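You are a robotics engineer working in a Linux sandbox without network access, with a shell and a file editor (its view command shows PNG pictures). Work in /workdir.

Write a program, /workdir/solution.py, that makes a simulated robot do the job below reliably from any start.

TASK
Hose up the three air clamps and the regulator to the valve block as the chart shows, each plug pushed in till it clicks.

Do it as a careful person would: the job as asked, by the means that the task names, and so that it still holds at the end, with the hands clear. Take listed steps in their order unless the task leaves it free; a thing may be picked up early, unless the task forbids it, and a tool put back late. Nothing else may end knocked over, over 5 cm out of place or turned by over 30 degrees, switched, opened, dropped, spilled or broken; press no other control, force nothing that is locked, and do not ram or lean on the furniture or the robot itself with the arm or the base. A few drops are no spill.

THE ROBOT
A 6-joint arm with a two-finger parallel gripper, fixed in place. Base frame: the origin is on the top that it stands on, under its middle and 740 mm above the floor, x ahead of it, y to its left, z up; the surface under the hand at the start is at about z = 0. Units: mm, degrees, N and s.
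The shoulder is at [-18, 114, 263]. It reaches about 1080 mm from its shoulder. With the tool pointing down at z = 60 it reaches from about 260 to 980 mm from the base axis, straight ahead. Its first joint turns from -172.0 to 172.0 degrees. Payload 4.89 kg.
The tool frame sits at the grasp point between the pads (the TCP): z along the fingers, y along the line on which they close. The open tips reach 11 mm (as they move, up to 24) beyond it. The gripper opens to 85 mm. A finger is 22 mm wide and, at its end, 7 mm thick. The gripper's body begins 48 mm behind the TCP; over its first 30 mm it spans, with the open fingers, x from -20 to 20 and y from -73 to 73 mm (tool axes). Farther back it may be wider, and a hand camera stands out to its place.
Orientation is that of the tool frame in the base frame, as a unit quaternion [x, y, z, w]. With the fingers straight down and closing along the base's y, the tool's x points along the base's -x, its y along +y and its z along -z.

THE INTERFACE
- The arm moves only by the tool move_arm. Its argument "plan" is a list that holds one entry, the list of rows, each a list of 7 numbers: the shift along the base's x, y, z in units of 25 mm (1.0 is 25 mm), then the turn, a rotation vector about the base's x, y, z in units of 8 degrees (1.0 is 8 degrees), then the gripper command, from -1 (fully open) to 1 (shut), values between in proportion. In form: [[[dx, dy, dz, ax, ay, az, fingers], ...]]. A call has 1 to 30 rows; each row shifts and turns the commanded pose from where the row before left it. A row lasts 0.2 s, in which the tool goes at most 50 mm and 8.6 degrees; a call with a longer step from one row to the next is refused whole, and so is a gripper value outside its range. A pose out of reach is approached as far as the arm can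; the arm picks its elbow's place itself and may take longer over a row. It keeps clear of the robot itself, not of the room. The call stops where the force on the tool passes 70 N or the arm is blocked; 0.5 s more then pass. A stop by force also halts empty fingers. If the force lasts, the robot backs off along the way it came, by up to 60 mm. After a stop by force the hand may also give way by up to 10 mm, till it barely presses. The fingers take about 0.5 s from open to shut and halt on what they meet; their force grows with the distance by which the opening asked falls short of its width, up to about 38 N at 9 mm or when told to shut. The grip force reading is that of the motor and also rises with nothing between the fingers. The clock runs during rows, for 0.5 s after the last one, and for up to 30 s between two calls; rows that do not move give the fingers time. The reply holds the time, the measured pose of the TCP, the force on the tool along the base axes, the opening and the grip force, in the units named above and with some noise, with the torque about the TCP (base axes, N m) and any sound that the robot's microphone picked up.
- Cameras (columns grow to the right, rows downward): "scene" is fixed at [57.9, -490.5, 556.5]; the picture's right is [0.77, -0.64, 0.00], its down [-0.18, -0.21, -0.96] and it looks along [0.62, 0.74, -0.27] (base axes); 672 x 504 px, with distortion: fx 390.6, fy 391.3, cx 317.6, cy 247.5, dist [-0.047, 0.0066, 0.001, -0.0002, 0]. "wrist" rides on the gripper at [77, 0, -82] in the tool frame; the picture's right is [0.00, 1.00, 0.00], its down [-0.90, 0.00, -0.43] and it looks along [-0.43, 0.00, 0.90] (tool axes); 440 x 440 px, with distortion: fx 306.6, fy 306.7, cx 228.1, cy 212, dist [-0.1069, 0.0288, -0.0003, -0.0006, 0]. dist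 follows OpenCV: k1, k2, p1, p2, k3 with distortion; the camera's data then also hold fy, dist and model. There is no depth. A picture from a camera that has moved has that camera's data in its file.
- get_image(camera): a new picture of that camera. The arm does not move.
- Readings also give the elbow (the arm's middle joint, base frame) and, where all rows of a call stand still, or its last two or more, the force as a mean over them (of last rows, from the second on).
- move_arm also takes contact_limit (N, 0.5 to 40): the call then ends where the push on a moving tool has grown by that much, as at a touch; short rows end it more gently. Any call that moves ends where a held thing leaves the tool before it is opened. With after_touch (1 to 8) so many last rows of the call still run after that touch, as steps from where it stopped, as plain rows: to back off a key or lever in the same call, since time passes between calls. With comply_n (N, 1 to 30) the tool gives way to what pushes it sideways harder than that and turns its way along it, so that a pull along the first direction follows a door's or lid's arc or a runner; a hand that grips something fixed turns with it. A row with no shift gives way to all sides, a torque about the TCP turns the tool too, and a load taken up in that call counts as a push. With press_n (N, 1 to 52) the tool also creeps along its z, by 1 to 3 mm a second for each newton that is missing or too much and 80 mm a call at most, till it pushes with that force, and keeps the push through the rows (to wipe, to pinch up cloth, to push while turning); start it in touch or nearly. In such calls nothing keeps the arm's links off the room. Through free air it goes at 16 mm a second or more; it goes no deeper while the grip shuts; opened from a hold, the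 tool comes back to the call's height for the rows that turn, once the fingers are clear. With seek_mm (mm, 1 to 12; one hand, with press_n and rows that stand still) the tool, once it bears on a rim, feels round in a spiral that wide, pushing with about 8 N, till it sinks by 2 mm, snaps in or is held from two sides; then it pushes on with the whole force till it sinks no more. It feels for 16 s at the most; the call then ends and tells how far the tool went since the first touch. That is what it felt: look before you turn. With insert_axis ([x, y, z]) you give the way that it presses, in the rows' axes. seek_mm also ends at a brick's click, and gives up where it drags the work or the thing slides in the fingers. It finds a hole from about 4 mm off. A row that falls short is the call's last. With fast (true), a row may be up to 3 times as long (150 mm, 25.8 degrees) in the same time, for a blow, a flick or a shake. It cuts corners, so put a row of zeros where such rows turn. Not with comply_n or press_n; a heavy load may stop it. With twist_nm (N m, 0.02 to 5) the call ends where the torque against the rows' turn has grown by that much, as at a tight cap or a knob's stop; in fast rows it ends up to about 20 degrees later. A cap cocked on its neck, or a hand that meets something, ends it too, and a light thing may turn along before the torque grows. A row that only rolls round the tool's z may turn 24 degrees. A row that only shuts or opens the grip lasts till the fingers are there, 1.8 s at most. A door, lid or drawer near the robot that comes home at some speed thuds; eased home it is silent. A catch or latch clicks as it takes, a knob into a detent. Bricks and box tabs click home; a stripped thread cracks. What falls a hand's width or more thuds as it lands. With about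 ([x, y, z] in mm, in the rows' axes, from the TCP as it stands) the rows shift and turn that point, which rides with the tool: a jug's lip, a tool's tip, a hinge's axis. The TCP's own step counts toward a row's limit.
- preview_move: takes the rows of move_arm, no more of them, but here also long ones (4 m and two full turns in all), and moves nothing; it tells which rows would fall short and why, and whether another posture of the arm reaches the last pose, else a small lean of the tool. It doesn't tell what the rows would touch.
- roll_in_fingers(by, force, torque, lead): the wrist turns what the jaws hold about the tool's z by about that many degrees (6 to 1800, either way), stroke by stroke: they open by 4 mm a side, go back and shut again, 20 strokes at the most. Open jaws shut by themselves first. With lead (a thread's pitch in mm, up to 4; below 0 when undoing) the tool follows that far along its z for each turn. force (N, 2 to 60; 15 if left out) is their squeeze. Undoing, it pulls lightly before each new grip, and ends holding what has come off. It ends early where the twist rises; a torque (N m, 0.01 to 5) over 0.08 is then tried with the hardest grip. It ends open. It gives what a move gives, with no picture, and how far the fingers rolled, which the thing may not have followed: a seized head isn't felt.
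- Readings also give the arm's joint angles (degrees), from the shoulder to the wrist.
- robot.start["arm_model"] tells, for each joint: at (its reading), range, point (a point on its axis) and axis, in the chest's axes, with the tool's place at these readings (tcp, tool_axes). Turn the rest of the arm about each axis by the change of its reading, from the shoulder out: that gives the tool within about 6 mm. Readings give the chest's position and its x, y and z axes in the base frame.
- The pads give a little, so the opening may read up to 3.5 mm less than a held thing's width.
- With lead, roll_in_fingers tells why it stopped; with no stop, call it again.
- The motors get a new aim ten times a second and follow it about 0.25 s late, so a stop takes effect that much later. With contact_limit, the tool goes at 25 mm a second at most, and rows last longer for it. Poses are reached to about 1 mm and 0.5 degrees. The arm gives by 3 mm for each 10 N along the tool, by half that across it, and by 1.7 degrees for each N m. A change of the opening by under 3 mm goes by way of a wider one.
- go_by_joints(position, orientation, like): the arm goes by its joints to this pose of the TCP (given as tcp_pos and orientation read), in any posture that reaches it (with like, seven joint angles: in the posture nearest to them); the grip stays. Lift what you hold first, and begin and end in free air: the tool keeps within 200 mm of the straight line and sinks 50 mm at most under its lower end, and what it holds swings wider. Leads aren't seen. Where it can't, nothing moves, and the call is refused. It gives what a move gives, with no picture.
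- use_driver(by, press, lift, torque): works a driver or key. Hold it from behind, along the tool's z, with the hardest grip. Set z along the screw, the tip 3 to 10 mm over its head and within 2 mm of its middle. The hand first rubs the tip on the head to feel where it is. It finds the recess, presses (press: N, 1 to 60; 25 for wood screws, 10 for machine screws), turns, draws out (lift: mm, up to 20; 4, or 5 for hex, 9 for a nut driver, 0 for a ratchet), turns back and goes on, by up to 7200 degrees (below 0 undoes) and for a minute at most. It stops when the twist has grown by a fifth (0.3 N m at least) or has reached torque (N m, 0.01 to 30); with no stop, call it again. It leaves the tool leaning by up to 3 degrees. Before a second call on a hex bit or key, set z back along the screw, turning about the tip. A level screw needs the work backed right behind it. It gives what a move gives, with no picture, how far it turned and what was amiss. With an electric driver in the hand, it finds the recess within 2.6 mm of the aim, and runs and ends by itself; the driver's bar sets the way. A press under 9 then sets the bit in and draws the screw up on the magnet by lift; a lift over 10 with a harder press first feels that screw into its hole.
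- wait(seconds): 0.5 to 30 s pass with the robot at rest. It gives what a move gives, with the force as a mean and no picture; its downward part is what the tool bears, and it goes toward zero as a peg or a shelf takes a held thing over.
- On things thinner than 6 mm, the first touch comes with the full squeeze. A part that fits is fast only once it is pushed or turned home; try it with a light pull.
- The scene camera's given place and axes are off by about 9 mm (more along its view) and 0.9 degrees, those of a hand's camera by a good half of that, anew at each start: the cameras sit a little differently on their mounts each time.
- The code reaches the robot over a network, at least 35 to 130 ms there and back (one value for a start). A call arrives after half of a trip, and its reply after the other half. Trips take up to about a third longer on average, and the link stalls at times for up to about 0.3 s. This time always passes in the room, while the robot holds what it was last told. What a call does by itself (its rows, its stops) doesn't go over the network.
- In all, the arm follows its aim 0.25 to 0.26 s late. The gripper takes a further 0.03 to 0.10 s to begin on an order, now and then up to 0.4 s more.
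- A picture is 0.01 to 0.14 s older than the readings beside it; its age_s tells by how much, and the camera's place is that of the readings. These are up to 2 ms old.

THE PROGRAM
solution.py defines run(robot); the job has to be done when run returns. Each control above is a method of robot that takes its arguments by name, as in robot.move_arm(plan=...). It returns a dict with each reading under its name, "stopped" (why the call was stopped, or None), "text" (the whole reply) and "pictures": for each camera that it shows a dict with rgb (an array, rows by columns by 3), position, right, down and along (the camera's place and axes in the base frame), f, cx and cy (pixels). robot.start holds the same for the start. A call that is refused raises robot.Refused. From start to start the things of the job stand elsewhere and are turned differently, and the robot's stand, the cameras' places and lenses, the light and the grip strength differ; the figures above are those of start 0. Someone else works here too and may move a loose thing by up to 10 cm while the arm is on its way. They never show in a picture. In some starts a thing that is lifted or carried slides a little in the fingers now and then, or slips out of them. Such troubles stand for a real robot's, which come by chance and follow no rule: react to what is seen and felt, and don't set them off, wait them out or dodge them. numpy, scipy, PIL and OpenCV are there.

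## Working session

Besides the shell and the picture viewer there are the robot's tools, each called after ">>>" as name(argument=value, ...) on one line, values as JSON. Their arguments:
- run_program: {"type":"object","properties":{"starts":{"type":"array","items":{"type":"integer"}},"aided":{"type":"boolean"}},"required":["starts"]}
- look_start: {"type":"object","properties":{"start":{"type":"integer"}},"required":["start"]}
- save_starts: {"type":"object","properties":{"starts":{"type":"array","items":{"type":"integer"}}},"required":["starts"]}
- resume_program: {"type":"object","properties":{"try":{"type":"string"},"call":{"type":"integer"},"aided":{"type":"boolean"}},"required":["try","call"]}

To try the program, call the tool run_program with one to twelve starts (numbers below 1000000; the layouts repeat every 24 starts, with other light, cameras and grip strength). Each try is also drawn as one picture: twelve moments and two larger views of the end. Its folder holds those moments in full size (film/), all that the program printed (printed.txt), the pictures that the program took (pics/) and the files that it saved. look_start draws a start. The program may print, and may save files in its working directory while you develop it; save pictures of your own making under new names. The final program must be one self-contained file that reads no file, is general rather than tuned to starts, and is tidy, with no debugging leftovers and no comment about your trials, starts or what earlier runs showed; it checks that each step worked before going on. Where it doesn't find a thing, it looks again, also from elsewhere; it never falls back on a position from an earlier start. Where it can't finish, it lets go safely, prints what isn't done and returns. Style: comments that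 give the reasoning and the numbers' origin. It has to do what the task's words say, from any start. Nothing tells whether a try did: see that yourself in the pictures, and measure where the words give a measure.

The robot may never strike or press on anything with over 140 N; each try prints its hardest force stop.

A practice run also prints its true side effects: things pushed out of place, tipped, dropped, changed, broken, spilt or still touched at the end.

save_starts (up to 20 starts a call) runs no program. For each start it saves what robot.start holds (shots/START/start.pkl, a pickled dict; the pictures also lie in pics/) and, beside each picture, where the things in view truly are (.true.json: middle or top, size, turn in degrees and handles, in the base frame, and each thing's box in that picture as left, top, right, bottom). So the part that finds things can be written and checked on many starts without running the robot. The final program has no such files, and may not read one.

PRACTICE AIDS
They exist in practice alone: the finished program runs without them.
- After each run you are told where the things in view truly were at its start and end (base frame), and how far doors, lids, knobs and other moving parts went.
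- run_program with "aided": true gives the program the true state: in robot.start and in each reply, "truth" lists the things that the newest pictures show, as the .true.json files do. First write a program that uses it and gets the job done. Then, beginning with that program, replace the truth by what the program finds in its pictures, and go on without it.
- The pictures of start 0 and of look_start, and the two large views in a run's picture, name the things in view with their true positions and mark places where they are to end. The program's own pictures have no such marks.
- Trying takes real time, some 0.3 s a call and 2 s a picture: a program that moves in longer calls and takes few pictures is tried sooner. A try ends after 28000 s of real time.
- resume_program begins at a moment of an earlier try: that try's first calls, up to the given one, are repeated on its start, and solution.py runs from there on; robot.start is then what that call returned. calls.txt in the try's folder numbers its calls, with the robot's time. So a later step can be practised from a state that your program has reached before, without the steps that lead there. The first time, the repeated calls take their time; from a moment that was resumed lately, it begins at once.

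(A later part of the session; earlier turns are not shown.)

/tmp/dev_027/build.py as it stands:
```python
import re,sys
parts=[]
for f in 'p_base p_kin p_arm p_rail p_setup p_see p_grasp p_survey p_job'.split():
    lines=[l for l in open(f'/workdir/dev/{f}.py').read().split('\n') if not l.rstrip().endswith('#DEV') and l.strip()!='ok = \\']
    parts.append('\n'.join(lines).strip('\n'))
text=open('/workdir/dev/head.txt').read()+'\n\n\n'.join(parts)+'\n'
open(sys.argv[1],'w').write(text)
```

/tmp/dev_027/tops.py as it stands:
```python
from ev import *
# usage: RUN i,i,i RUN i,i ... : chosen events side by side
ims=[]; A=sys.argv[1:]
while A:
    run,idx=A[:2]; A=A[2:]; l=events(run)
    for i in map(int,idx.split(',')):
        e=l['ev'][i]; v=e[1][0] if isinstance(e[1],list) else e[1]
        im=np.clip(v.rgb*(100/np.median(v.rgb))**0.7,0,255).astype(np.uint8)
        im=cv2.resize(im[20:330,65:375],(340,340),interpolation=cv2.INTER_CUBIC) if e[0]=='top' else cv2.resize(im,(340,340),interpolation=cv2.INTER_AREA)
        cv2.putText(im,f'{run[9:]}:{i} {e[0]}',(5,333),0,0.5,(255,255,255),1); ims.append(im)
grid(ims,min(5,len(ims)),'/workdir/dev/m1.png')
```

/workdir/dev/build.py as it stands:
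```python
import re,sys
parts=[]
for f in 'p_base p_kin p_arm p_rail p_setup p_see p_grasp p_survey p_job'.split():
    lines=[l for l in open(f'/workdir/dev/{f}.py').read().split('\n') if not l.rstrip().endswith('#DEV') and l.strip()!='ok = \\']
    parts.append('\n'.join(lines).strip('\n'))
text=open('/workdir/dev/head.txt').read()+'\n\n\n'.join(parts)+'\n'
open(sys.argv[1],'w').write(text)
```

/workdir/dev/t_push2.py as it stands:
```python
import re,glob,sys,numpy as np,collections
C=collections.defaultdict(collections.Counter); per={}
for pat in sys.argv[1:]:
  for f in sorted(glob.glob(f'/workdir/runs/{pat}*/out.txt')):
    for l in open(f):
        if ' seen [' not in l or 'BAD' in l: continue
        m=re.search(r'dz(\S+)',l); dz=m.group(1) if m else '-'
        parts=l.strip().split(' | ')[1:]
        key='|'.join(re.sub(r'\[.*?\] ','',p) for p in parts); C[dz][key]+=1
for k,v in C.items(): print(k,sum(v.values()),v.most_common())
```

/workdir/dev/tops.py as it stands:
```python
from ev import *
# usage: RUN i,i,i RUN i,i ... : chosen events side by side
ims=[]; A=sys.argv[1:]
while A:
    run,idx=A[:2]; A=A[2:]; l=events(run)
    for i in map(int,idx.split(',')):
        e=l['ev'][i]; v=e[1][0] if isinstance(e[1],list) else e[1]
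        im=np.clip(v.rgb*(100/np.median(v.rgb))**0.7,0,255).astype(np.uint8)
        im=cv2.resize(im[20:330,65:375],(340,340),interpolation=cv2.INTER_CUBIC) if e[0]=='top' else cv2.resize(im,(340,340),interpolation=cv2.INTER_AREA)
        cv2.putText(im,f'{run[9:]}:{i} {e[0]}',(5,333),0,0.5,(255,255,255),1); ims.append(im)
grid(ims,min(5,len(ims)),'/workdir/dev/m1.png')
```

>>> run_program(starts=[336,340,344,347,348,350,352,353,358,376,377,374])

```text
start 336: the program ran to its end; ended at 1429 s after 817 calls; force stops 0; side effects: none; picture: runs/035_start336/film.png
truly, at the start (base frame, mm): red air hose middle [437.0, 128.0, 4.0]; red hose plug middle [318.0, 179.0, 8.0], turned 56.0 degrees; red hose plug middle [344.0, 218.0, 8.0], turned 56.0 degrees; blue air hose middle [408.0, 267.0, 4.0]; blue hose plug middle [279.0, 277.0, 8.0], turned 75.0 degrees; blue hose plug middle [292.0, 323.0, 8.0], turned 75.0 degrees; yellow air hose middle [425.0, 596.0, 17.0]; yellow hose plug middle [382.0, 477.0, 10.0], turned -16.0 degrees; yellow hose plug middle [357.0, 493.0, 10.0], turned -39.0 degrees; blue air hose middle [402.0, 470.0, 4.0]; blue hose plug middle [286.0, 528.0, 8.0], turned 54.0 degrees; blue hose plug middle [314.0, 563.0, 8.0], turned 54.0 degrees; yellow air hose middle [404.0, 667.0, 4.0]; yellow hose plug middle [286.0, 619.0, 8.0], turned 101.0 degrees; yellow hose plug middle [274.0, 664.0, 8.0], turned 101.0 degrees; blue air hose middle [468.0, 678.0, 10.0]
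truly, at the end (base frame, mm): red air hose middle [338.0, 350.0, 39.0]; red hose plug middle [219.0, 255.0, 50.0], turned 91.0 degrees; red hose plug middle [219.0, 442.0, 50.0], turned 90.0 degrees; blue air hose middle [335.0, 445.0, 38.0]; blue hose plug middle [219.0, 337.0, 50.0], turned 91.0 degrees; blue hose plug middle [219.0, 550.0, 50.0], turned 89.0 degrees; yellow air hose middle [330.0, 486.0, 35.0]; yellow hose plug middle [219.0, 586.0, 50.0], turned -90.0 degrees; yellow hose plug middle [219.0, 373.0, 50.0], turned -90.0 degrees; blue air hose middle [329.0, 598.0, 32.0]; blue hose plug middle [219.0, 478.0, 50.0], turned 90.0 degrees; yellow air hose middle [328.0, 637.0, 31.0]; yellow hose plug middle [219.0, 514.0, 50.0], turned 91.0 degrees; blue air hose middle [335.0, 724.0, 34.0]; blue hose plug middle [219.0, 622.0, 50.0], turned -89.0 degrees; yellow air hose middle [337.0, 760.0, 45.0]
RESULT 14 1428.5 []

start 340: the program ran to its end; ended at 1469 s after 835 calls; force stops 0; side effects: none; picture: runs/035_start340/film.png
truly, at the start (base frame, mm): red air hose middle [524.0, 272.0, 6.0]; red hose plug middle [419.0, 179.0, 8.0], turned 120.0 degrees; red hose plug middle [389.0, 309.0, 8.0], turned 87.0 degrees; blue air hose middle [411.0, 306.0, 4.0]; blue hose plug middle [280.0, 292.0, 8.0], turned 86.0 degrees; blue hose plug middle [289.0, 341.0, 8.0], turned 88.0 degrees; yellow air hose middle [387.0, 435.0, 4.0]; yellow hose plug middle [258.0, 442.0, 8.0], turned 76.0 degrees; yellow hose plug middle [270.0, 487.0, 8.0], turned 76.0 degrees; blue air hose middle [408.0, 642.0, 6.0]; blue hose plug middle [313.0, 555.0, 8.0], turned 123.0 degrees; blue hose plug middle [293.0, 586.0, 8.0], turned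 125.0 degrees; yellow air hose middle [420.0, 689.0, 6.0]; yellow hose plug middle [293.0, 668.0, 8.0], turned 90.0 degrees; yellow hose plug middle [294.0, 708.0, 8.0], turned 92.0 degrees; blue air hose middle [393.0, 803.0, 4.0]
truly, at the end (base frame, mm): red air hose middle [338.0, 349.0, 37.0]; red hose plug middle [219.0, 255.0, 50.0], turned 91.0 degrees; red hose plug middle [219.0, 442.0, 50.0], turned 89.0 degrees; blue air hose middle [334.0, 445.0, 35.0]; blue hose plug middle [219.0, 337.0, 50.0], turned 91.0 degrees; blue hose plug middle [219.0, 550.0, 50.0], turned 89.0 degrees; yellow air hose middle [334.0, 480.0, 32.0]; yellow hose plug middle [219.0, 373.0, 50.0], turned 91.0 degrees; yellow hose plug middle [219.0, 586.0, 50.0], turned 89.0 degrees; blue air hose middle [327.0, 603.0, 28.0]; blue hose plug middle [220.0, 478.0, 50.0], turned 92.0 degrees; blue hose plug middle [219.0, 726.0, 50.0], turned 89.0 degrees; yellow air hose middle [328.0, 636.0, 32.0]; yellow hose plug middle [219.0, 514.0, 50.0], turned 91.0 degrees; yellow hose plug middle [220.0, 762.0, 50.0], turned 89.0 degrees; blue air hose middle [336.0, 724.0, 37.0]
RESULT 14 1468.7 []

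start 344: the program ran to its end; ended at 1804 s after 993 calls; force stops 0; side effects: none; picture: runs/035_start344/film.png
truly, at the start (base frame, mm): red air hose middle [460.0, 192.0, 4.0]; red hose plug middle [337.0, 153.0, 8.0], turned 97.0 degrees; red hose plug middle [331.0, 199.0, 8.0], turned 98.0 degrees; blue air hose middle [395.0, 349.0, 5.0]; blue hose plug middle [302.0, 260.0, 8.0], turned 123.0 degrees; blue hose plug middle [275.0, 300.0, 8.0], turned 122.0 degrees; yellow air hose middle [433.0, 344.0, 13.0]; yellow hose plug middle [308.0, 357.0, 8.0], turned -92.0 degrees; yellow hose plug middle [317.0, 391.0, 8.0], turned -114.0 degrees; blue air hose middle [394.0, 444.0, 6.0]; blue hose plug middle [271.0, 483.0, 8.0], turned 63.0 degrees; blue hose plug middle [291.0, 521.0, 8.0], turned 64.0 degrees; yellow air hose middle [462.0, 553.0, 4.0]; yellow hose plug middle [334.0, 565.0, 8.0], turned 74.0 degrees; yellow hose plug middle [347.0, 610.0, 8.0], turned 74.0 degrees; blue air hose middle [395.0, 689.0, 4.0]
truly, at the end (base frame, mm): red air hose middle [339.0, 299.0, 42.0]; red hose plug middle [219.0, 205.0, 50.0], turned 91.0 degrees; red hose plug middle [219.0, 392.0, 50.0], turned 90.0 degrees; blue air hose middle [335.0, 392.0, 41.0]; blue hose plug middle [219.0, 287.0, 50.0], turned 91.0 degrees; blue hose plug middle [220.0, 500.0, 50.0], turned 89.0 degrees; yellow air hose middle [331.0, 427.0, 44.0]; yellow hose plug middle [219.0, 535.0, 50.0], turned -91.0 degrees; yellow hose plug middle [219.0, 323.0, 50.0], turned -89.0 degrees; blue air hose middle [329.0, 552.0, 35.0]; blue hose plug middle [219.0, 428.0, 50.0], turned 91.0 degrees; blue hose plug middle [219.0, 676.0, 50.0], turned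 89.0 degrees; yellow air hose middle [320.0, 581.0, 44.0]; yellow hose plug middle [219.0, 464.0, 50.0], turned 90.0 degrees; yellow hose plug middle [219.0, 712.0, 50.0], turned 89.0 degrees; blue air hose middle [336.0, 674.0, 39.0]
RESULT 14 1803.7 []

start 347: the program ran to its end; ended at 1539 s after 834 calls; force stops 0; side effects: none; picture: runs/035_start347/film.png
truly, at the start (base frame, mm): red air hose middle [281.0, -301.0, 9.0]; red hose plug middle [169.0, -236.0, 8.0], turned 50.0 degrees; red hose plug middle [192.0, -211.0, 8.0], turned 54.0 degrees; blue air hose middle [307.0, -291.0, 6.0]; blue hose plug middle [264.0, -175.0, 9.0], turned -153.0 degrees; blue hose plug middle [292.0, -165.0, 8.0], turned -178.0 degrees; yellow air hose middle [442.0, -292.0, 4.0]; yellow hose plug middle [411.0, -167.0, 8.0], turned 4.0 degrees; yellow hose plug middle [458.0, -164.0, 8.0], turned 3.0 degrees; blue air hose middle [529.0, -277.0, 4.0]; blue hose plug middle [546.0, -148.0, 8.0], turned -18.0 degrees; blue hose plug middle [590.0, -164.0, 8.0], turned -18.0 degrees; yellow air hose middle [646.0, -268.0, 4.0]; yellow hose plug middle [645.0, -139.0, 8.0], turned -10.0 degrees; yellow hose plug middle [692.0, -147.0, 8.0], turned -10.0 degrees; blue air hose middle [826.0, -269.0, 14.0]
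truly, at the end (base frame, mm): red air hose middle [375.0, -178.0, 49.0]; red hose plug middle [256.0, -69.0, 50.0], turned 2.0 degrees; red hose plug middle [442.0, -69.0, 50.0], turned 1.0 degrees; blue air hose middle [430.0, -184.0, 45.0]; blue hose plug middle [550.0, -69.0, 50.0], turned 179.0 degrees; blue hose plug middle [337.0, -69.0, 50.0], turned -180.0 degrees; yellow air hose middle [448.0, -173.0, 39.0]; yellow hose plug middle [372.0, -70.0, 50.0], turned -2.0 degrees; yellow hose plug middle [586.0, -69.0, 50.0], turned -1.0 degrees; blue air hose middle [603.0, -178.0, 33.0]; blue hose plug middle [478.0, -69.0, 50.0], turned 1.0 degrees; blue hose plug middle [727.0, -69.0, 50.0], turned -1.0 degrees; yellow air hose middle [637.0, -179.0, 35.0]; yellow hose plug middle [514.0, -69.0, 50.0], turned 1.0 degrees; yellow hose plug middle [762.0, -69.0, 50.0], turned -1.0 degrees; blue air hose middle [725.0, -186.0, 38.0]
RESULT 14 1539.2 []

start 348: the program ran to its end; ended at 1286 s after 687 calls; force stops 0; side effects: none; picture: runs/035_start348/film.png
truly, at the start (base frame, mm): red air hose middle [370.0, 103.0, 4.0]; red hose plug middle [243.0, 131.0, 8.0], turned 67.0 degrees; red hose plug middle [262.0, 174.0, 8.0], turned 67.0 degrees; blue air hose middle [382.0, 285.0, 6.0]; blue hose plug middle [264.0, 241.0, 9.0], turned -64.0 degrees; blue hose plug middle [259.0, 280.0, 8.0], turned -94.0 degrees; yellow air hose middle [366.0, 350.0, 6.0]; yellow hose plug middle [239.0, 342.0, 8.0], turned 83.0 degrees; yellow hose plug middle [240.0, 384.0, 8.0], turned 84.0 degrees; blue air hose middle [337.0, 444.0, 4.0]; blue hose plug middle [216.0, 489.0, 8.0], turned 59.0 degrees; blue hose plug middle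 [241.0, 529.0, 8.0], turned 59.0 degrees; yellow air hose middle [360.0, 690.0, 13.0]; yellow hose plug middle [277.0, 596.0, 9.0], turned -35.0 degrees; yellow hose plug middle [253.0, 624.0, 9.0], turned -62.0 degrees; blue air hose middle [351.0, 629.0, 8.0]
truly, at the end (base frame, mm): red air hose middle [289.0, 299.0, 42.0]; red hose plug middle [169.0, 205.0, 50.0], turned 90.0 degrees; red hose plug middle [169.0, 392.0, 50.0], turned 90.0 degrees; blue air hose middle [285.0, 393.0, 42.0]; blue hose plug middle [169.0, 500.0, 50.0], turned -91.0 degrees; blue hose plug middle [169.0, 287.0, 50.0], turned -89.0 degrees; yellow air hose middle [285.0, 429.0, 37.0]; yellow hose plug middle [169.0, 323.0, 50.0], turned 90.0 degrees; yellow hose plug middle [169.0, 536.0, 50.0], turned 89.0 degrees; blue air hose middle [274.0, 543.0, 32.0]; blue hose plug middle [169.0, 428.0, 50.0], turned 90.0 degrees; blue hose plug middle [169.0, 677.0, 50.0], turned 89.0 degrees; yellow air hose middle [254.0, 581.0, 39.0]; yellow hose plug middle [169.0, 464.0, 50.0], turned -90.0 degrees; blue air hose middle [282.0, 665.0, 35.0]; blue hose plug middle [169.0, 777.0, 50.0], turned 89.0 degrees
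RESULT 14 1285.8 []

start 350: the program ran to its end; ended at 1415 s after 769 calls; force stops 0; side effects: none; picture: runs/035_start350/film.png
truly, at the start (base frame, mm): red air hose middle [450.0, 163.0, 4.0]; red hose plug middle [326.0, 199.0, 8.0], turned 64.0 degrees; red hose plug middle [342.0, 232.0, 8.0], turned 68.0 degrees; blue air hose middle [390.0, 285.0, 4.0]; blue hose plug middle [269.0, 322.0, 8.0], turned 62.0 degrees; blue hose plug middle [285.0, 364.0, 8.0], turned 62.0 degrees; yellow air hose middle [469.0, 482.0, 4.0]; yellow hose plug middle [346.0, 443.0, 8.0], turned 97.0 degrees; yellow hose plug middle [341.0, 489.0, 8.0], turned 97.0 degrees; blue air hose middle [412.0, 598.0, 4.0]; blue hose plug middle [292.0, 548.0, 8.0], turned 102.0 degrees; blue hose plug middle [283.0, 594.0, 8.0], turned 102.0 degrees; yellow air hose middle [408.0, 692.0, 11.0]; yellow hose plug middle [291.0, 649.0, 9.0], turned -64.0 degrees; yellow hose plug middle [284.0, 675.0, 8.0], turned -89.0 degrees; blue air hose middle [409.0, 720.0, 5.0]
truly, at the end (base frame, mm): red air hose middle [338.0, 348.0, 39.0]; red hose plug middle [219.0, 255.0, 50.0], turned 90.0 degrees; red hose plug middle [219.0, 442.0, 50.0], turned 89.0 degrees; blue air hose middle [335.0, 445.0, 38.0]; blue hose plug middle [219.0, 337.0, 50.0], turned 91.0 degrees; blue hose plug middle [219.0, 550.0, 50.0], turned 89.0 degrees; yellow air hose middle [333.0, 485.0, 34.0]; yellow hose plug middle [219.0, 373.0, 50.0], turned 91.0 degrees; yellow hose plug middle [219.0, 586.0, 50.0], turned 90.0 degrees; blue air hose middle [329.0, 603.0, 34.0]; blue hose plug middle [219.0, 478.0, 50.0], turned 91.0 degrees; blue hose plug middle [220.0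, 726.0, 50.0], turned 89.0 degrees; yellow air hose middle [327.0, 638.0, 29.0]; yellow hose plug middle [219.0, 763.0, 50.0], turned -91.0 degrees; yellow hose plug middle [219.0, 514.0, 50.0], turned -90.0 degrees; blue air hose middle [319.0, 732.0, 38.0]
RESULT 14 1414.9 ['thud, thud']

start 352: the program ran to its end; ended at 3304 s after 1705 calls; force stops 0; side effects: none; picture: runs/035_start352/film.png
truly, at the start (base frame, mm): red air hose middle [380.0, 216.0, 4.0]; red hose plug middle [266.0, 156.0, 8.0], turned 107.0 degrees; red hose plug middle [252.0, 201.0, 8.0], turned 107.0 degrees; blue air hose middle [443.0, 374.0, 4.0]; blue hose plug middle [318.0, 341.0, 8.0], turned 94.0 degrees; blue hose plug middle [315.0, 384.0, 8.0], turned 97.0 degrees; yellow air hose middle [376.0, 404.0, 7.0]; yellow hose plug middle [255.0, 374.0, 10.0], turned -68.0 degrees; yellow hose plug middle [251.0, 406.0, 8.0], turned -96.0 degrees; blue air hose middle [357.0, 466.0, 6.0]; blue hose plug middle [234.0, 495.0, 8.0], turned 66.0 degrees; blue hose plug middle [243.0, 524.0, 8.0], turned 72.0 degrees; yellow air hose middle [381.0, 666.0, 8.0]; yellow hose plug middle [315.0, 561.0, 9.0], turned -27.0 degrees; yellow hose plug middle [278.0, 592.0, 8.0], turned -56.0 degrees; blue air hose middle [348.0, 682.0, 12.0]
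truly, at the end (base frame, mm): red air hose middle [287.0, 300.0, 43.0]; red hose plug middle [167.0, 205.0, 50.0], turned 91.0 degrees; red hose plug middle [167.0, 392.0, 50.0], turned 90.0 degrees; blue air hose middle [284.0, 395.0, 44.0]; blue hose plug middle [167.0, 287.0, 50.0], turned 91.0 degrees; blue hose plug middle [167.0, 500.0, 50.0], turned 90.0 degrees; yellow air hose middle [283.0, 429.0, 40.0]; yellow hose plug middle [167.0, 536.0, 50.0], turned -91.0 degrees; yellow hose plug middle [167.0, 323.0, 50.0], turned -89.0 degrees; blue air hose middle [275.0, 551.0, 29.0]; blue hose plug middle [167.0, 428.0, 50.0], turned 91.0 degrees; blue hose plug middle [168.0, 676.0, 50.0], turned 89.0 degrees; yellow air hose middle [277.0, 590.0, 41.0]; yellow hose plug middle [167.0, 713.0, 50.0], turned -90.0 degrees; yellow hose plug middle [167.0, 464.0, 50.0], turned -88.0 degrees; blue air hose middle [278.0, 671.0, 39.0]
RESULT 14 3304.2 ['thud']

start 353: the program ran to its end; ended at 3476 s after 1842 calls; force stops 0; side effects: none; picture: runs/035_start353/film.png
truly, at the start (base frame, mm): red air hose middle [215.0, -255.0, 4.0]; red hose plug middle [186.0, -129.0, 8.0], turned 2.0 degrees; red hose plug middle [233.0, -128.0, 8.0], turned 2.0 degrees; blue air hose middle [366.0, -330.0, 4.0]; blue hose plug middle [325.0, -208.0, 8.0], turned 8.0 degrees; blue hose plug middle [372.0, -202.0, 8.0], turned 8.0 degrees; yellow air hose middle [449.0, -282.0, 4.0]; yellow hose plug middle [441.0, -153.0, 8.0], turned -7.0 degrees; yellow hose plug middle [487.0, -158.0, 8.0], turned -7.0 degrees; blue air hose middle [576.0, -244.0, 4.0]; blue hose plug middle [554.0, -117.0, 8.0], turned 0.0 degrees; blue hose plug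 middle [601.0, -117.0, 8.0], turned 0.0 degrees; yellow air hose middle [752.0, -259.0, 19.0]; yellow hose plug middle [667.0, -166.0, 9.0], turned -122.0 degrees; yellow hose plug middle [690.0, -151.0, 8.0], turned -150.0 degrees; blue air hose middle [814.0, -297.0, 19.0]
truly, at the end (base frame, mm): red air hose middle [349.0, -188.0, 40.0]; red hose plug middle [255.0, -69.0, 50.0], turned 0.0 degrees; red hose plug middle [442.0, -69.0, 50.0], turned 0.0 degrees; blue air hose middle [445.0, -185.0, 40.0]; blue hose plug middle [337.0, -69.0, 50.0], turned 1.0 degrees; blue hose plug middle [550.0, -69.0, 50.0], turned -1.0 degrees; yellow air hose middle [480.0, -185.0, 38.0]; yellow hose plug middle [373.0, -69.0, 50.0], turned 1.0 degrees; yellow hose plug middle [586.0, -69.0, 50.0], turned -1.0 degrees; blue air hose middle [628.0, -170.0, 44.0]; blue hose plug middle [478.0, -69.0, 50.0], turned 1.0 degrees; blue hose plug middle [728.0, -70.0, 50.0], turned 2.0 degrees; yellow air hose middle [641.0, -178.0, 32.0]; yellow hose plug middle [763.0, -70.0, 50.0], turned 179.0 degrees; yellow hose plug middle [514.0, -69.0, 50.0], turned -179.0 degrees; blue air hose middle [765.0, -123.0, 43.0]
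RESULT 14 3475.7 ['thud']

start 358: the program ran to its end; ended at 1325 s after 733 calls; force stops 0; side effects: none; picture: runs/035_start358/film.png
truly, at the start (base frame, mm): red air hose middle [176.0, -308.0, 4.0]; red hose plug middle [200.0, -181.0, 8.0], turned -21.0 degrees; red hose plug middle [244.0, -199.0, 8.0], turned -21.0 degrees; blue air hose middle [328.0, -309.0, 4.0]; blue hose plug middle [311.0, -181.0, 8.0], turned -3.0 degrees; blue hose plug middle [358.0, -184.0, 8.0], turned -3.0 degrees; yellow air hose middle [466.0, -280.0, 4.0]; yellow hose plug middle [410.0, -164.0, 8.0], turned 15.0 degrees; yellow hose plug middle [456.0, -152.0, 8.0], turned 15.0 degrees; blue air hose middle [563.0, -259.0, 6.0]; blue hose plug middle [540.0, -130.0, 8.0], turned 0.0 degrees; blue hose plug middle [598.0, -135.0, 8.0], turned -5.0 degrees; yellow air hose middle [578.0, -291.0, 9.0]; yellow hose plug middle [643.0, -183.0, 9.0], turned -40.0 degrees; yellow hose plug middle [671.0, -202.0, 9.0], turned -38.0 degrees; blue air hose middle [833.0, -312.0, 9.0]
truly, at the end (base frame, mm): red air hose middle [349.0, -188.0, 40.0]; red hose plug middle [255.0, -69.0, 50.0], turned 0.0 degrees; red hose plug middle [442.0, -69.0, 50.0], turned 0.0 degrees; blue air hose middle [446.0, -185.0, 39.0]; blue hose plug middle [337.0, -69.0, 50.0], turned 1.0 degrees; blue hose plug middle [550.0, -69.0, 50.0], turned 0.0 degrees; yellow air hose middle [480.0, -185.0, 36.0]; yellow hose plug middle [373.0, -69.0, 50.0], turned 1.0 degrees; yellow hose plug middle [586.0, -69.0, 50.0], turned -1.0 degrees; blue air hose middle [610.0, -176.0, 31.0]; blue hose plug middle [478.0, -69.0, 50.0], turned 1.0 degrees; blue hose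 plug middle [727.0, -69.0, 50.0], turned -1.0 degrees; yellow air hose middle [630.0, -178.0, 34.0]; yellow hose plug middle [514.0, -69.0, 50.0], turned 0.0 degrees; yellow hose plug middle [762.0, -69.0, 50.0], turned -1.0 degrees; blue air hose middle [725.0, -186.0, 41.0]
RESULT 14 1324.8 []

start 376: the program ran to its end; ended at 1581 s after 921 calls; force stops 0; side effects: none; picture: runs/035_start376/film.png
truly, at the start (base frame, mm): red air hose middle [383.0, 216.0, 4.0]; red hose plug middle [268.0, 156.0, 8.0], turned 107.0 degrees; red hose plug middle [254.0, 201.0, 8.0], turned 107.0 degrees; blue air hose middle [445.0, 374.0, 4.0]; blue hose plug middle [320.0, 341.0, 8.0], turned 94.0 degrees; blue hose plug middle [317.0, 384.0, 8.0], turned 97.0 degrees; yellow air hose middle [378.0, 404.0, 7.0]; yellow hose plug middle [257.0, 374.0, 10.0], turned -68.0 degrees; yellow hose plug middle [254.0, 406.0, 8.0], turned -96.0 degrees; blue air hose middle [360.0, 466.0, 6.0]; blue hose plug middle [237.0, 495.0, 8.0], turned 66.0 degrees; blue hose plug middle [245.0, 524.0, 8.0], turned 72.0 degrees; yellow air hose middle [383.0, 666.0, 8.0]; yellow hose plug middle [317.0, 561.0, 9.0], turned -27.0 degrees; yellow hose plug middle [280.0, 592.0, 8.0], turned -56.0 degrees; blue air hose middle [350.0, 682.0, 12.0]
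truly, at the end (base frame, mm): red air hose middle [289.0, 299.0, 43.0]; red hose plug middle [169.0, 205.0, 50.0], turned 90.0 degrees; red hose plug middle [169.0, 392.0, 50.0], turned 90.0 degrees; blue air hose middle [285.0, 395.0, 42.0]; blue hose plug middle [169.0, 287.0, 50.0], turned 91.0 degrees; blue hose plug middle [169.0, 500.0, 50.0], turned 90.0 degrees; yellow air hose middle [284.0, 429.0, 37.0]; yellow hose plug middle [169.0, 536.0, 50.0], turned -91.0 degrees; yellow hose plug middle [169.0, 323.0, 50.0], turned -89.0 degrees; blue air hose middle [276.0, 549.0, 27.0]; blue hose plug middle [169.0, 428.0, 50.0], turned 91.0 degrees; blue hose plug middle [170.0, 676.0, 50.0], turned 89.0 degrees; yellow air hose middle [277.0, 600.0, 32.0]; yellow hose plug middle [170.0, 713.0, 50.0], turned -89.0 degrees; yellow hose plug middle [169.0, 464.0, 50.0], turned -88.0 degrees; blue air hose middle [276.0, 659.0, 40.0]
RESULT 14 1580.9 []

start 377: the program ran to its end; ended at 744 s after 431 calls; force stops 0; side effects: none; picture: runs/035_start377/film.png
truly, at the start (base frame, mm): red air hose middle [215.0, -255.0, 4.0]; red hose plug middle [186.0, -129.0, 8.0], turned 2.0 degrees; red hose plug middle [233.0, -128.0, 8.0], turned 2.0 degrees; blue air hose middle [366.0, -330.0, 4.0]; blue hose plug middle [325.0, -208.0, 8.0], turned 8.0 degrees; blue hose plug middle [372.0, -202.0, 8.0], turned 8.0 degrees; yellow air hose middle [449.0, -282.0, 4.0]; yellow hose plug middle [441.0, -153.0, 8.0], turned -7.0 degrees; yellow hose plug middle [487.0, -158.0, 8.0], turned -7.0 degrees; blue air hose middle [576.0, -244.0, 4.0]; blue hose plug middle [554.0, -117.0, 8.0], turned 0.0 degrees; blue hose plug middle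 [601.0, -117.0, 8.0], turned 0.0 degrees; yellow air hose middle [752.0, -259.0, 19.0]; yellow hose plug middle [667.0, -166.0, 9.0], turned -122.0 degrees; yellow hose plug middle [690.0, -151.0, 8.0], turned -150.0 degrees; blue air hose middle [814.0, -297.0, 19.0]
truly, at the end (base frame, mm): red air hose middle [215.0, -255.0, 4.0]; red hose plug middle [186.0, -129.0, 8.0], turned 2.0 degrees; red hose plug middle [233.0, -128.0, 8.0], turned 2.0 degrees; blue air hose middle [366.0, -330.0, 4.0]; blue hose plug middle [325.0, -208.0, 8.0], turned 8.0 degrees; blue hose plug middle [372.0, -202.0, 8.0], turned 8.0 degrees; yellow air hose middle [449.0, -282.0, 4.0]; yellow hose plug middle [441.0, -153.0, 8.0], turned -7.0 degrees; yellow hose plug middle [487.0, -158.0, 8.0], turned -7.0 degrees; blue air hose middle [613.0, -185.0, 63.0]; blue hose plug middle [496.0, -92.0, 8.0], turned 25.0 degrees; blue hose plug middle [727.0, -71.0, 50.0], turned 0.0 degrees; yellow air hose middle [638.0, -178.0, 36.0]; yellow hose plug middle [763.0, -69.0, 50.0], turned 179.0 degrees; yellow hose plug middle [514.0, -69.0, 50.0], turned -179.0 degrees; blue air hose middle [699.0, -205.0, 20.0]
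RESULT 5 743.7 ['pop, thud']

start 374: the program ran to its end; ended at 1311 s after 719 calls; force stops 0; side effects: none; picture: runs/035_start374/film.png
truly, at the start (base frame, mm): red air hose middle [450.0, 163.0, 4.0]; red hose plug middle [326.0, 199.0, 8.0], turned 64.0 degrees; red hose plug middle [342.0, 232.0, 8.0], turned 68.0 degrees; blue air hose middle [390.0, 285.0, 4.0]; blue hose plug middle [269.0, 322.0, 8.0], turned 62.0 degrees; blue hose plug middle [285.0, 364.0, 8.0], turned 62.0 degrees; yellow air hose middle [469.0, 482.0, 4.0]; yellow hose plug middle [346.0, 443.0, 8.0], turned 97.0 degrees; yellow hose plug middle [341.0, 489.0, 8.0], turned 97.0 degrees; blue air hose middle [412.0, 598.0, 4.0]; blue hose plug middle [292.0, 548.0, 8.0], turned 102.0 degrees; blue hose plug middle [283.0, 594.0, 8.0], turned 102.0 degrees; yellow air hose middle [408.0, 692.0, 11.0]; yellow hose plug middle [291.0, 649.0, 9.0], turned -64.0 degrees; yellow hose plug middle [284.0, 675.0, 8.0], turned -89.0 degrees; blue air hose middle [409.0, 720.0, 5.0]
truly, at the end (base frame, mm): red air hose middle [339.0, 349.0, 44.0]; red hose plug middle [219.0, 255.0, 50.0], turned 90.0 degrees; red hose plug middle [219.0, 442.0, 50.0], turned 90.0 degrees; blue air hose middle [335.0, 454.0, 43.0]; blue hose plug middle [219.0, 337.0, 50.0], turned 91.0 degrees; blue hose plug middle [219.0, 550.0, 50.0], turned 90.0 degrees; yellow air hose middle [334.0, 468.0, 42.0]; yellow hose plug middle [219.0, 373.0, 50.0], turned 91.0 degrees; yellow hose plug middle [219.0, 586.0, 50.0], turned 89.0 degrees; blue air hose middle [325.0, 622.0, 40.0]; blue hose plug middle [219.0, 478.0, 50.0], turned 92.0 degrees; blue hose plug middle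 [220.0, 727.0, 50.0], turned 91.0 degrees; yellow air hose middle [329.0, 644.0, 35.0]; yellow hose plug middle [219.0, 763.0, 50.0], turned -90.0 degrees; yellow hose plug middle [220.0, 514.0, 50.0], turned -89.0 degrees; blue air hose middle [315.0, 720.0, 39.0]
RESULT 14 1311.0 []
```

```bash
cd /workdir/dev; python3 build.py bak/solution_035.py; for f in p_*.py; do cp $f bak/${f%.py}_035.py; done; python3 t_push2.py 035; grep -h -A1 SHED ../runs/035*/out.txt | cut -c1-150; python3 brief.py 035_start377 | cut -c1-330; tail -22 ../runs/035_start377/out.txt | cut -c1-200
```

```text
- 165 [('False on True', 94), ('False|True', 47), ('False on False home True', 7), ('False|False on False home True', 6), ('False|False|False', 5), ('False|False|False on False home True', 2), ('False|False on True', 2), ('False|False on False home False', 1), ('False|False|True', 1)]
  SHED! True
  3B r0 seen [-1.0 2.0] 0 s0.96 f28.3 | [-2.4  0.5  1.3] False | [-0.5 17.5  0.3] True
--
  SHED! True
  3B r0 seen [-0.8 3.0] 0 s1.00 f28.7 | [-1.6  1.9  3.3] False | [ 0.1 19.   0.2] True
--
  SHED! True
  3B r0 seen [0.0 5.0] 0 s0.99 f27.8 | [-0.6 10.6 -0.8] False on [-0.6 18.7 -0.3] True
--
  SHED! True
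  2A r0 seen [0.0 -4.0] 0 s0.97 f26.7 | [-0.1  5.2 -0.6] False on [-0.3 15.7 -0.3] True
--
  SHED! True
  P r0 seen [-1.5 1.0] 0 s0.92 f26.0 | [-0.5  7.6 -0.8] False on [-0.5 16.7 -0.6] True
--
  SHED! True
  3B r0 seen [1.0 -1.0] 0 s1.00 f27.9 | [-0.5 10.1 -0.2] False on [-0.4 17.8  0.3] True
--
  SHED! True
  3B r0 seen [-1.8 8.0] -5 s0.95 f27.8 BAD
--
  SHED! True
  3B r0 seen [0.0 3.0] 0 s0.99 f31.6 BAD
--
  SHED! True
  3B r0 seen [1.5 1.0] 0 s0.97 f31.8 BAD
--
  SHED! True
  3B r0 seen [-1.5 -2.0] 0 s1.00 f27.3 | [-0.4  3.4 -1. ] False | [ 0.2 13.8 -0.1] False on [ 0.5 16.6  0.4] True
--
  SHED! True
STOP None True [658.2 -84.9  67.9] [658. -93.  69.] [-35.0, 42.2, 0.0, 95.3, 107.7, 54.9, 45.1]
== 035_start377

#0 s421 hose [y(461,-108,-64), y(439,-82,-38)]X1 2 swing -51 -5 0.0 8.7 0.9 pick y(439,-82,-38) [tube a-165 l10 y-3 r0.0 o26 z1 e[2. 9.] x[0. 0.] c7.1] h2.9 f2 w5.0 move; 
#1 s353 hose [y(463,-96,-14), y(443,-97,8)]X1 5; 
#2 s320 hose [b(366,-183,48), b(382,-161,50)] 2; 
#3 s-187 hose [r(-256,-72,2), r(-209,-70,2)] 1; 
#4 s-86 hose [b(-116,-151,8), b(-70,-145,8)] 2; 
#5 s16 hose [y(-2,-96,-7), y(45,-101,-8)] 4; #6 1A b(112,-60,0); 
#9 s146 mate (b(153,-51,-31), 76, 6) 150; 
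#10 s218 hose [y(298,-159,40), y(281,-176,63)]X1 5 wedge 10.7 f1 wedge 7.6 f3 pick y(280,-175,62) [body! a-6 l45 o23 c8.3] h7.8 f1 w15.7 move lay [289. -80.] 22 2.8 stopped [ 289. -110. 46.] [ 1. -0. -0.]; 
#12 s349 hose [y(278,-146,40), y(294,-126,46)] 5 wedge 0.3 f6 wedge -0.0 f6 pick y(293,-126,46) [body! a-6 l45 o23 c5.7] h0.3 f1 w15.4 ORANGE OPEN r0 OK; 
#15 s146 mate (b(153,-51,-32), 77, 6) 151 pick b(152,-52,-32) [body a-6 l45 o30 c0.0] h0.4 f1 w17.2 ORANGE CLOSE r0 False| True; 
#19 s211 mate (y(212,-103,53), 44, 9) 115 pick y(211,-103,53) [body a-6 l45 o30 c0.0] h0.7 f1 w14.8 1B r0 False| True; 
#23 s320 hose [b(276,-133,43|0.74), b(287,-120,56|0.82)] 1 legs 6.0 42.0 options [body! a-6 l45 o23 e[ 3. -2.] c13.9] [tube a-94 l10 y-4 r0.0 o26 z14 e[11. 7.] x[0. 0.] c16.7] wedge 15.6 f4 wedge 15.2 f4 pick b(286,-120,52) [body! a-6 l45 o23 e[ 3. -2.] c13.9] h15.2 f1 w22.7 MISS move; 
#26 s339 hose [b(273,-130,44|0.75), b(285,-115,53|0.83)] 1 legs 4.0 39.0 options [stem a16 l0 o21 e[ 15. -13.] x[ 15. -17.] c15.0] [tube a-105 l10 y-6 r0.0 o26 z15 e[8. 9.] x[0. 0.] c17.0] swing 49 10 0.0 8.5 4.2 pick b(273,-130,44|0.75) [tube a-167 l10 y2 r0.0 o26 c4.2] h1.2 f1 w5.2 move; 
#28 s374 hose [b(272,-122,8|0.78), b(301,-110,16)] 1 legs 4.0 12.0 pick b(301,-111,13) [body a-6 l45 o28 e[15. 7.] x[35. 11.] c6.7] h0.8 f0 w17.1 move lay [357. -78.] -4 2.1; 
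#30 s309 hose [b(259,-112,26|0.83), b(354,-80,8)] 2 legs 4.0 11.0 pick b(354,-81,6) [body a-6 l45 o30 c4.0] h0.7 f1 w17.2 move lay [418. -64.] -7 3.3; 
#32 s283 hose [b(255,-112,36|0.82), b(418,-62,-1)] 2 legs 4.0 17.0 wedge 6.0 f2 wedge 0.8 f2 pick b(254,-112,38) [body! a-6 l45 o23 e[ 2. -3.] x[-30. 17.] c6.4] h1.6 f2 w17.2 3A r0 OK hooked [181. -40. 92.] [ 1. 0. -4.] stopped in row 7: the force on the tool changed by as much a hooked [180. -53. 86.] [ 0. 3. -9.] stopped in ro
  File "/workdir/dev/p_job.py", line 760, in run
    job.connect_all()
    ~~~~~~~~~~~~~~~^^
  File "/workdir/dev/p_job.py", line 731, in connect_all
    stage()
    ~~~~~^^
  File "/workdir/dev/p_job.py", line 705, in connect_outer
    self.second_end(each)
    ~~~~~~~~~~~~~~~^^^^^^
  File "/workdir/dev/p_job.py", line 680, in second_end
    survey = self.survey(PORT_U[tether] + np.sign(port - tether) * (110, 50, 170)[attempt % 3])
  File "/workdir/dev/p_job.py", line 145, in survey
    raise GiveUp("a hose is caught on the hand")
p_base.GiveUp: a hose is caught on the hand

  hooked [ 183. -103.   95.] [-1.  0. -6.] stopped in row 4: the force on the tool changed by as much a
  hooked [ 182. -100.   94.] [ 1.  0. -6.] stopped in row 5: the force on the tool changed by as much a
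  hooked [182. -99.  95.] [ 1. -0. -5.] stopped in row 5: the force on the tool changed by as much a
  hooked [ 182. -101.   98.] [ 0.  1. -6.] stopped in row 6: the force on the tool changed by as much a
  hooked [ 183. -100.  109.] [  2.   1. -11.] stopped in row 8: the force on the tool changed by as much a
Not done: REGULATOR OUT to P, GREEN CLOSE to 2A, GREEN OPEN to 2B, 3A to WHITE CLOSE, 3B to WHITE OPEN
RESULT 5 743.7 ['pop, thud']
```

```bash
cd /workdir/dev; sed -n '/^#32/,$p' ../runs/035_start377/out.txt | grep -v '^  File\|^    ' | cut -c1-130; grep -B3 -A1 "f3[01]\.. BAD" ../runs/035*/out.txt | cut -c1-170; python3 tops.py 035_start377 23,32,33,34,35,36,37,38,40,42
```

```text
#32 c355 t610 survey 283
  hose [b(255,-112,36|0.82), b(418,-62,-1|0.95)] 2
  legs 4.0 17.0
  wedge 6.0 f2  wedge 0.8 f2  pick b(254,-112,38|0.89) [body! a-6 l45 y0 r0 o23 e[ 2. -3.] x[-30.  17.] c6.4] h1.6 f2 w17.2  
  3A r0 seen [1.5 -1.0] 0 s0.93 f25.6 | [ 0.2  5.7 -1.8] False on [-0.  16.7 -0.8] True
  hooked [181. -40.  92.] [ 1.  0. -4.] stopped in row 7: the force on the tool changed by as much a
  hooked [180. -53.  86.] [ 0.  3. -9.] stopped in row 3: the force on the tool changed by as much a
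  hooked [180. -70.  82.] [ 1.  4. -8.] stopped in row 3: the force on the tool changed by as much a
  hooked [180. -76.  82.] [ 1.  6. -8.] stopped in row 4: the force on the tool changed by as much a
  hooked [181. -79.  89.] [  3.   6. -11.] stopped in row 5: the force on the tool changed by as much a
  hooked [185. -80.  99.] [  5.   8. -18.] stopped in row 8: the force on the tool changed by as much a
Stopped early: a hose is caught on the hand
Traceback (most recent call last):
p_base.GiveUp: a hose is caught on the hand

  hooked [ 183. -103.   95.] [-1.  0. -6.] stopped in row 4: the force on the tool changed by as much a
  hooked [ 182. -100.   94.] [ 1.  0. -6.] stopped in row 5: the force on the tool changed by as much a
  hooked [182. -99.  95.] [ 1. -0. -5.] stopped in row 5: the force on the tool changed by as much a
  hooked [ 182. -101.   98.] [ 0.  1. -6.] stopped in row 6: the force on the tool changed by as much a
  hooked [ 183. -100.  109.] [  2.   1. -11.] stopped in row 8: the force on the tool changed by as much a
Not done: REGULATOR OUT to P, GREEN CLOSE to 2A, GREEN OPEN to 2B, 3A to WHITE CLOSE, 3B to WHITE OPEN
RESULT 5 743.7 ['pop, thud']
../runs/035_start352/out.txt-  hose [y(361,-44,-7|0.90)] 2
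../runs/035_start352/out.txt-  pick y(356,-49,-8|0.97) [body a-5 l45 y10 r0 o35 e[0. 0.] x[-4.  0.] c0.7] h0.9 f1 w17.2  
../runs/035_start352/out.txt-  SHED! True
../runs/035_start352/out.txt:  3B r0 seen [0.0 3.0] 0 s0.99 f31.6 BAD
../runs/035_start352/out.txt-  lay [425. -52.] -14 7.1
--
../runs/035_start352/out.txt-  hose [y(434,-47,-11|0.88)] 2
../runs/035_start352/out.txt-  pick y(426,-51,1|0.98) [body a-5 l45 y-10 r0 o35 e[0. 0.] c0.7] h1.2 f0 w17.2  
../runs/035_start352/out.txt-  SHED! True
../runs/035_start352/out.txt:  3B r0 seen [1.5 1.0] 0 s0.97 f31.8 BAD
../runs/035_start352/out.txt-  lay [330. -87.] 12 9.4
```

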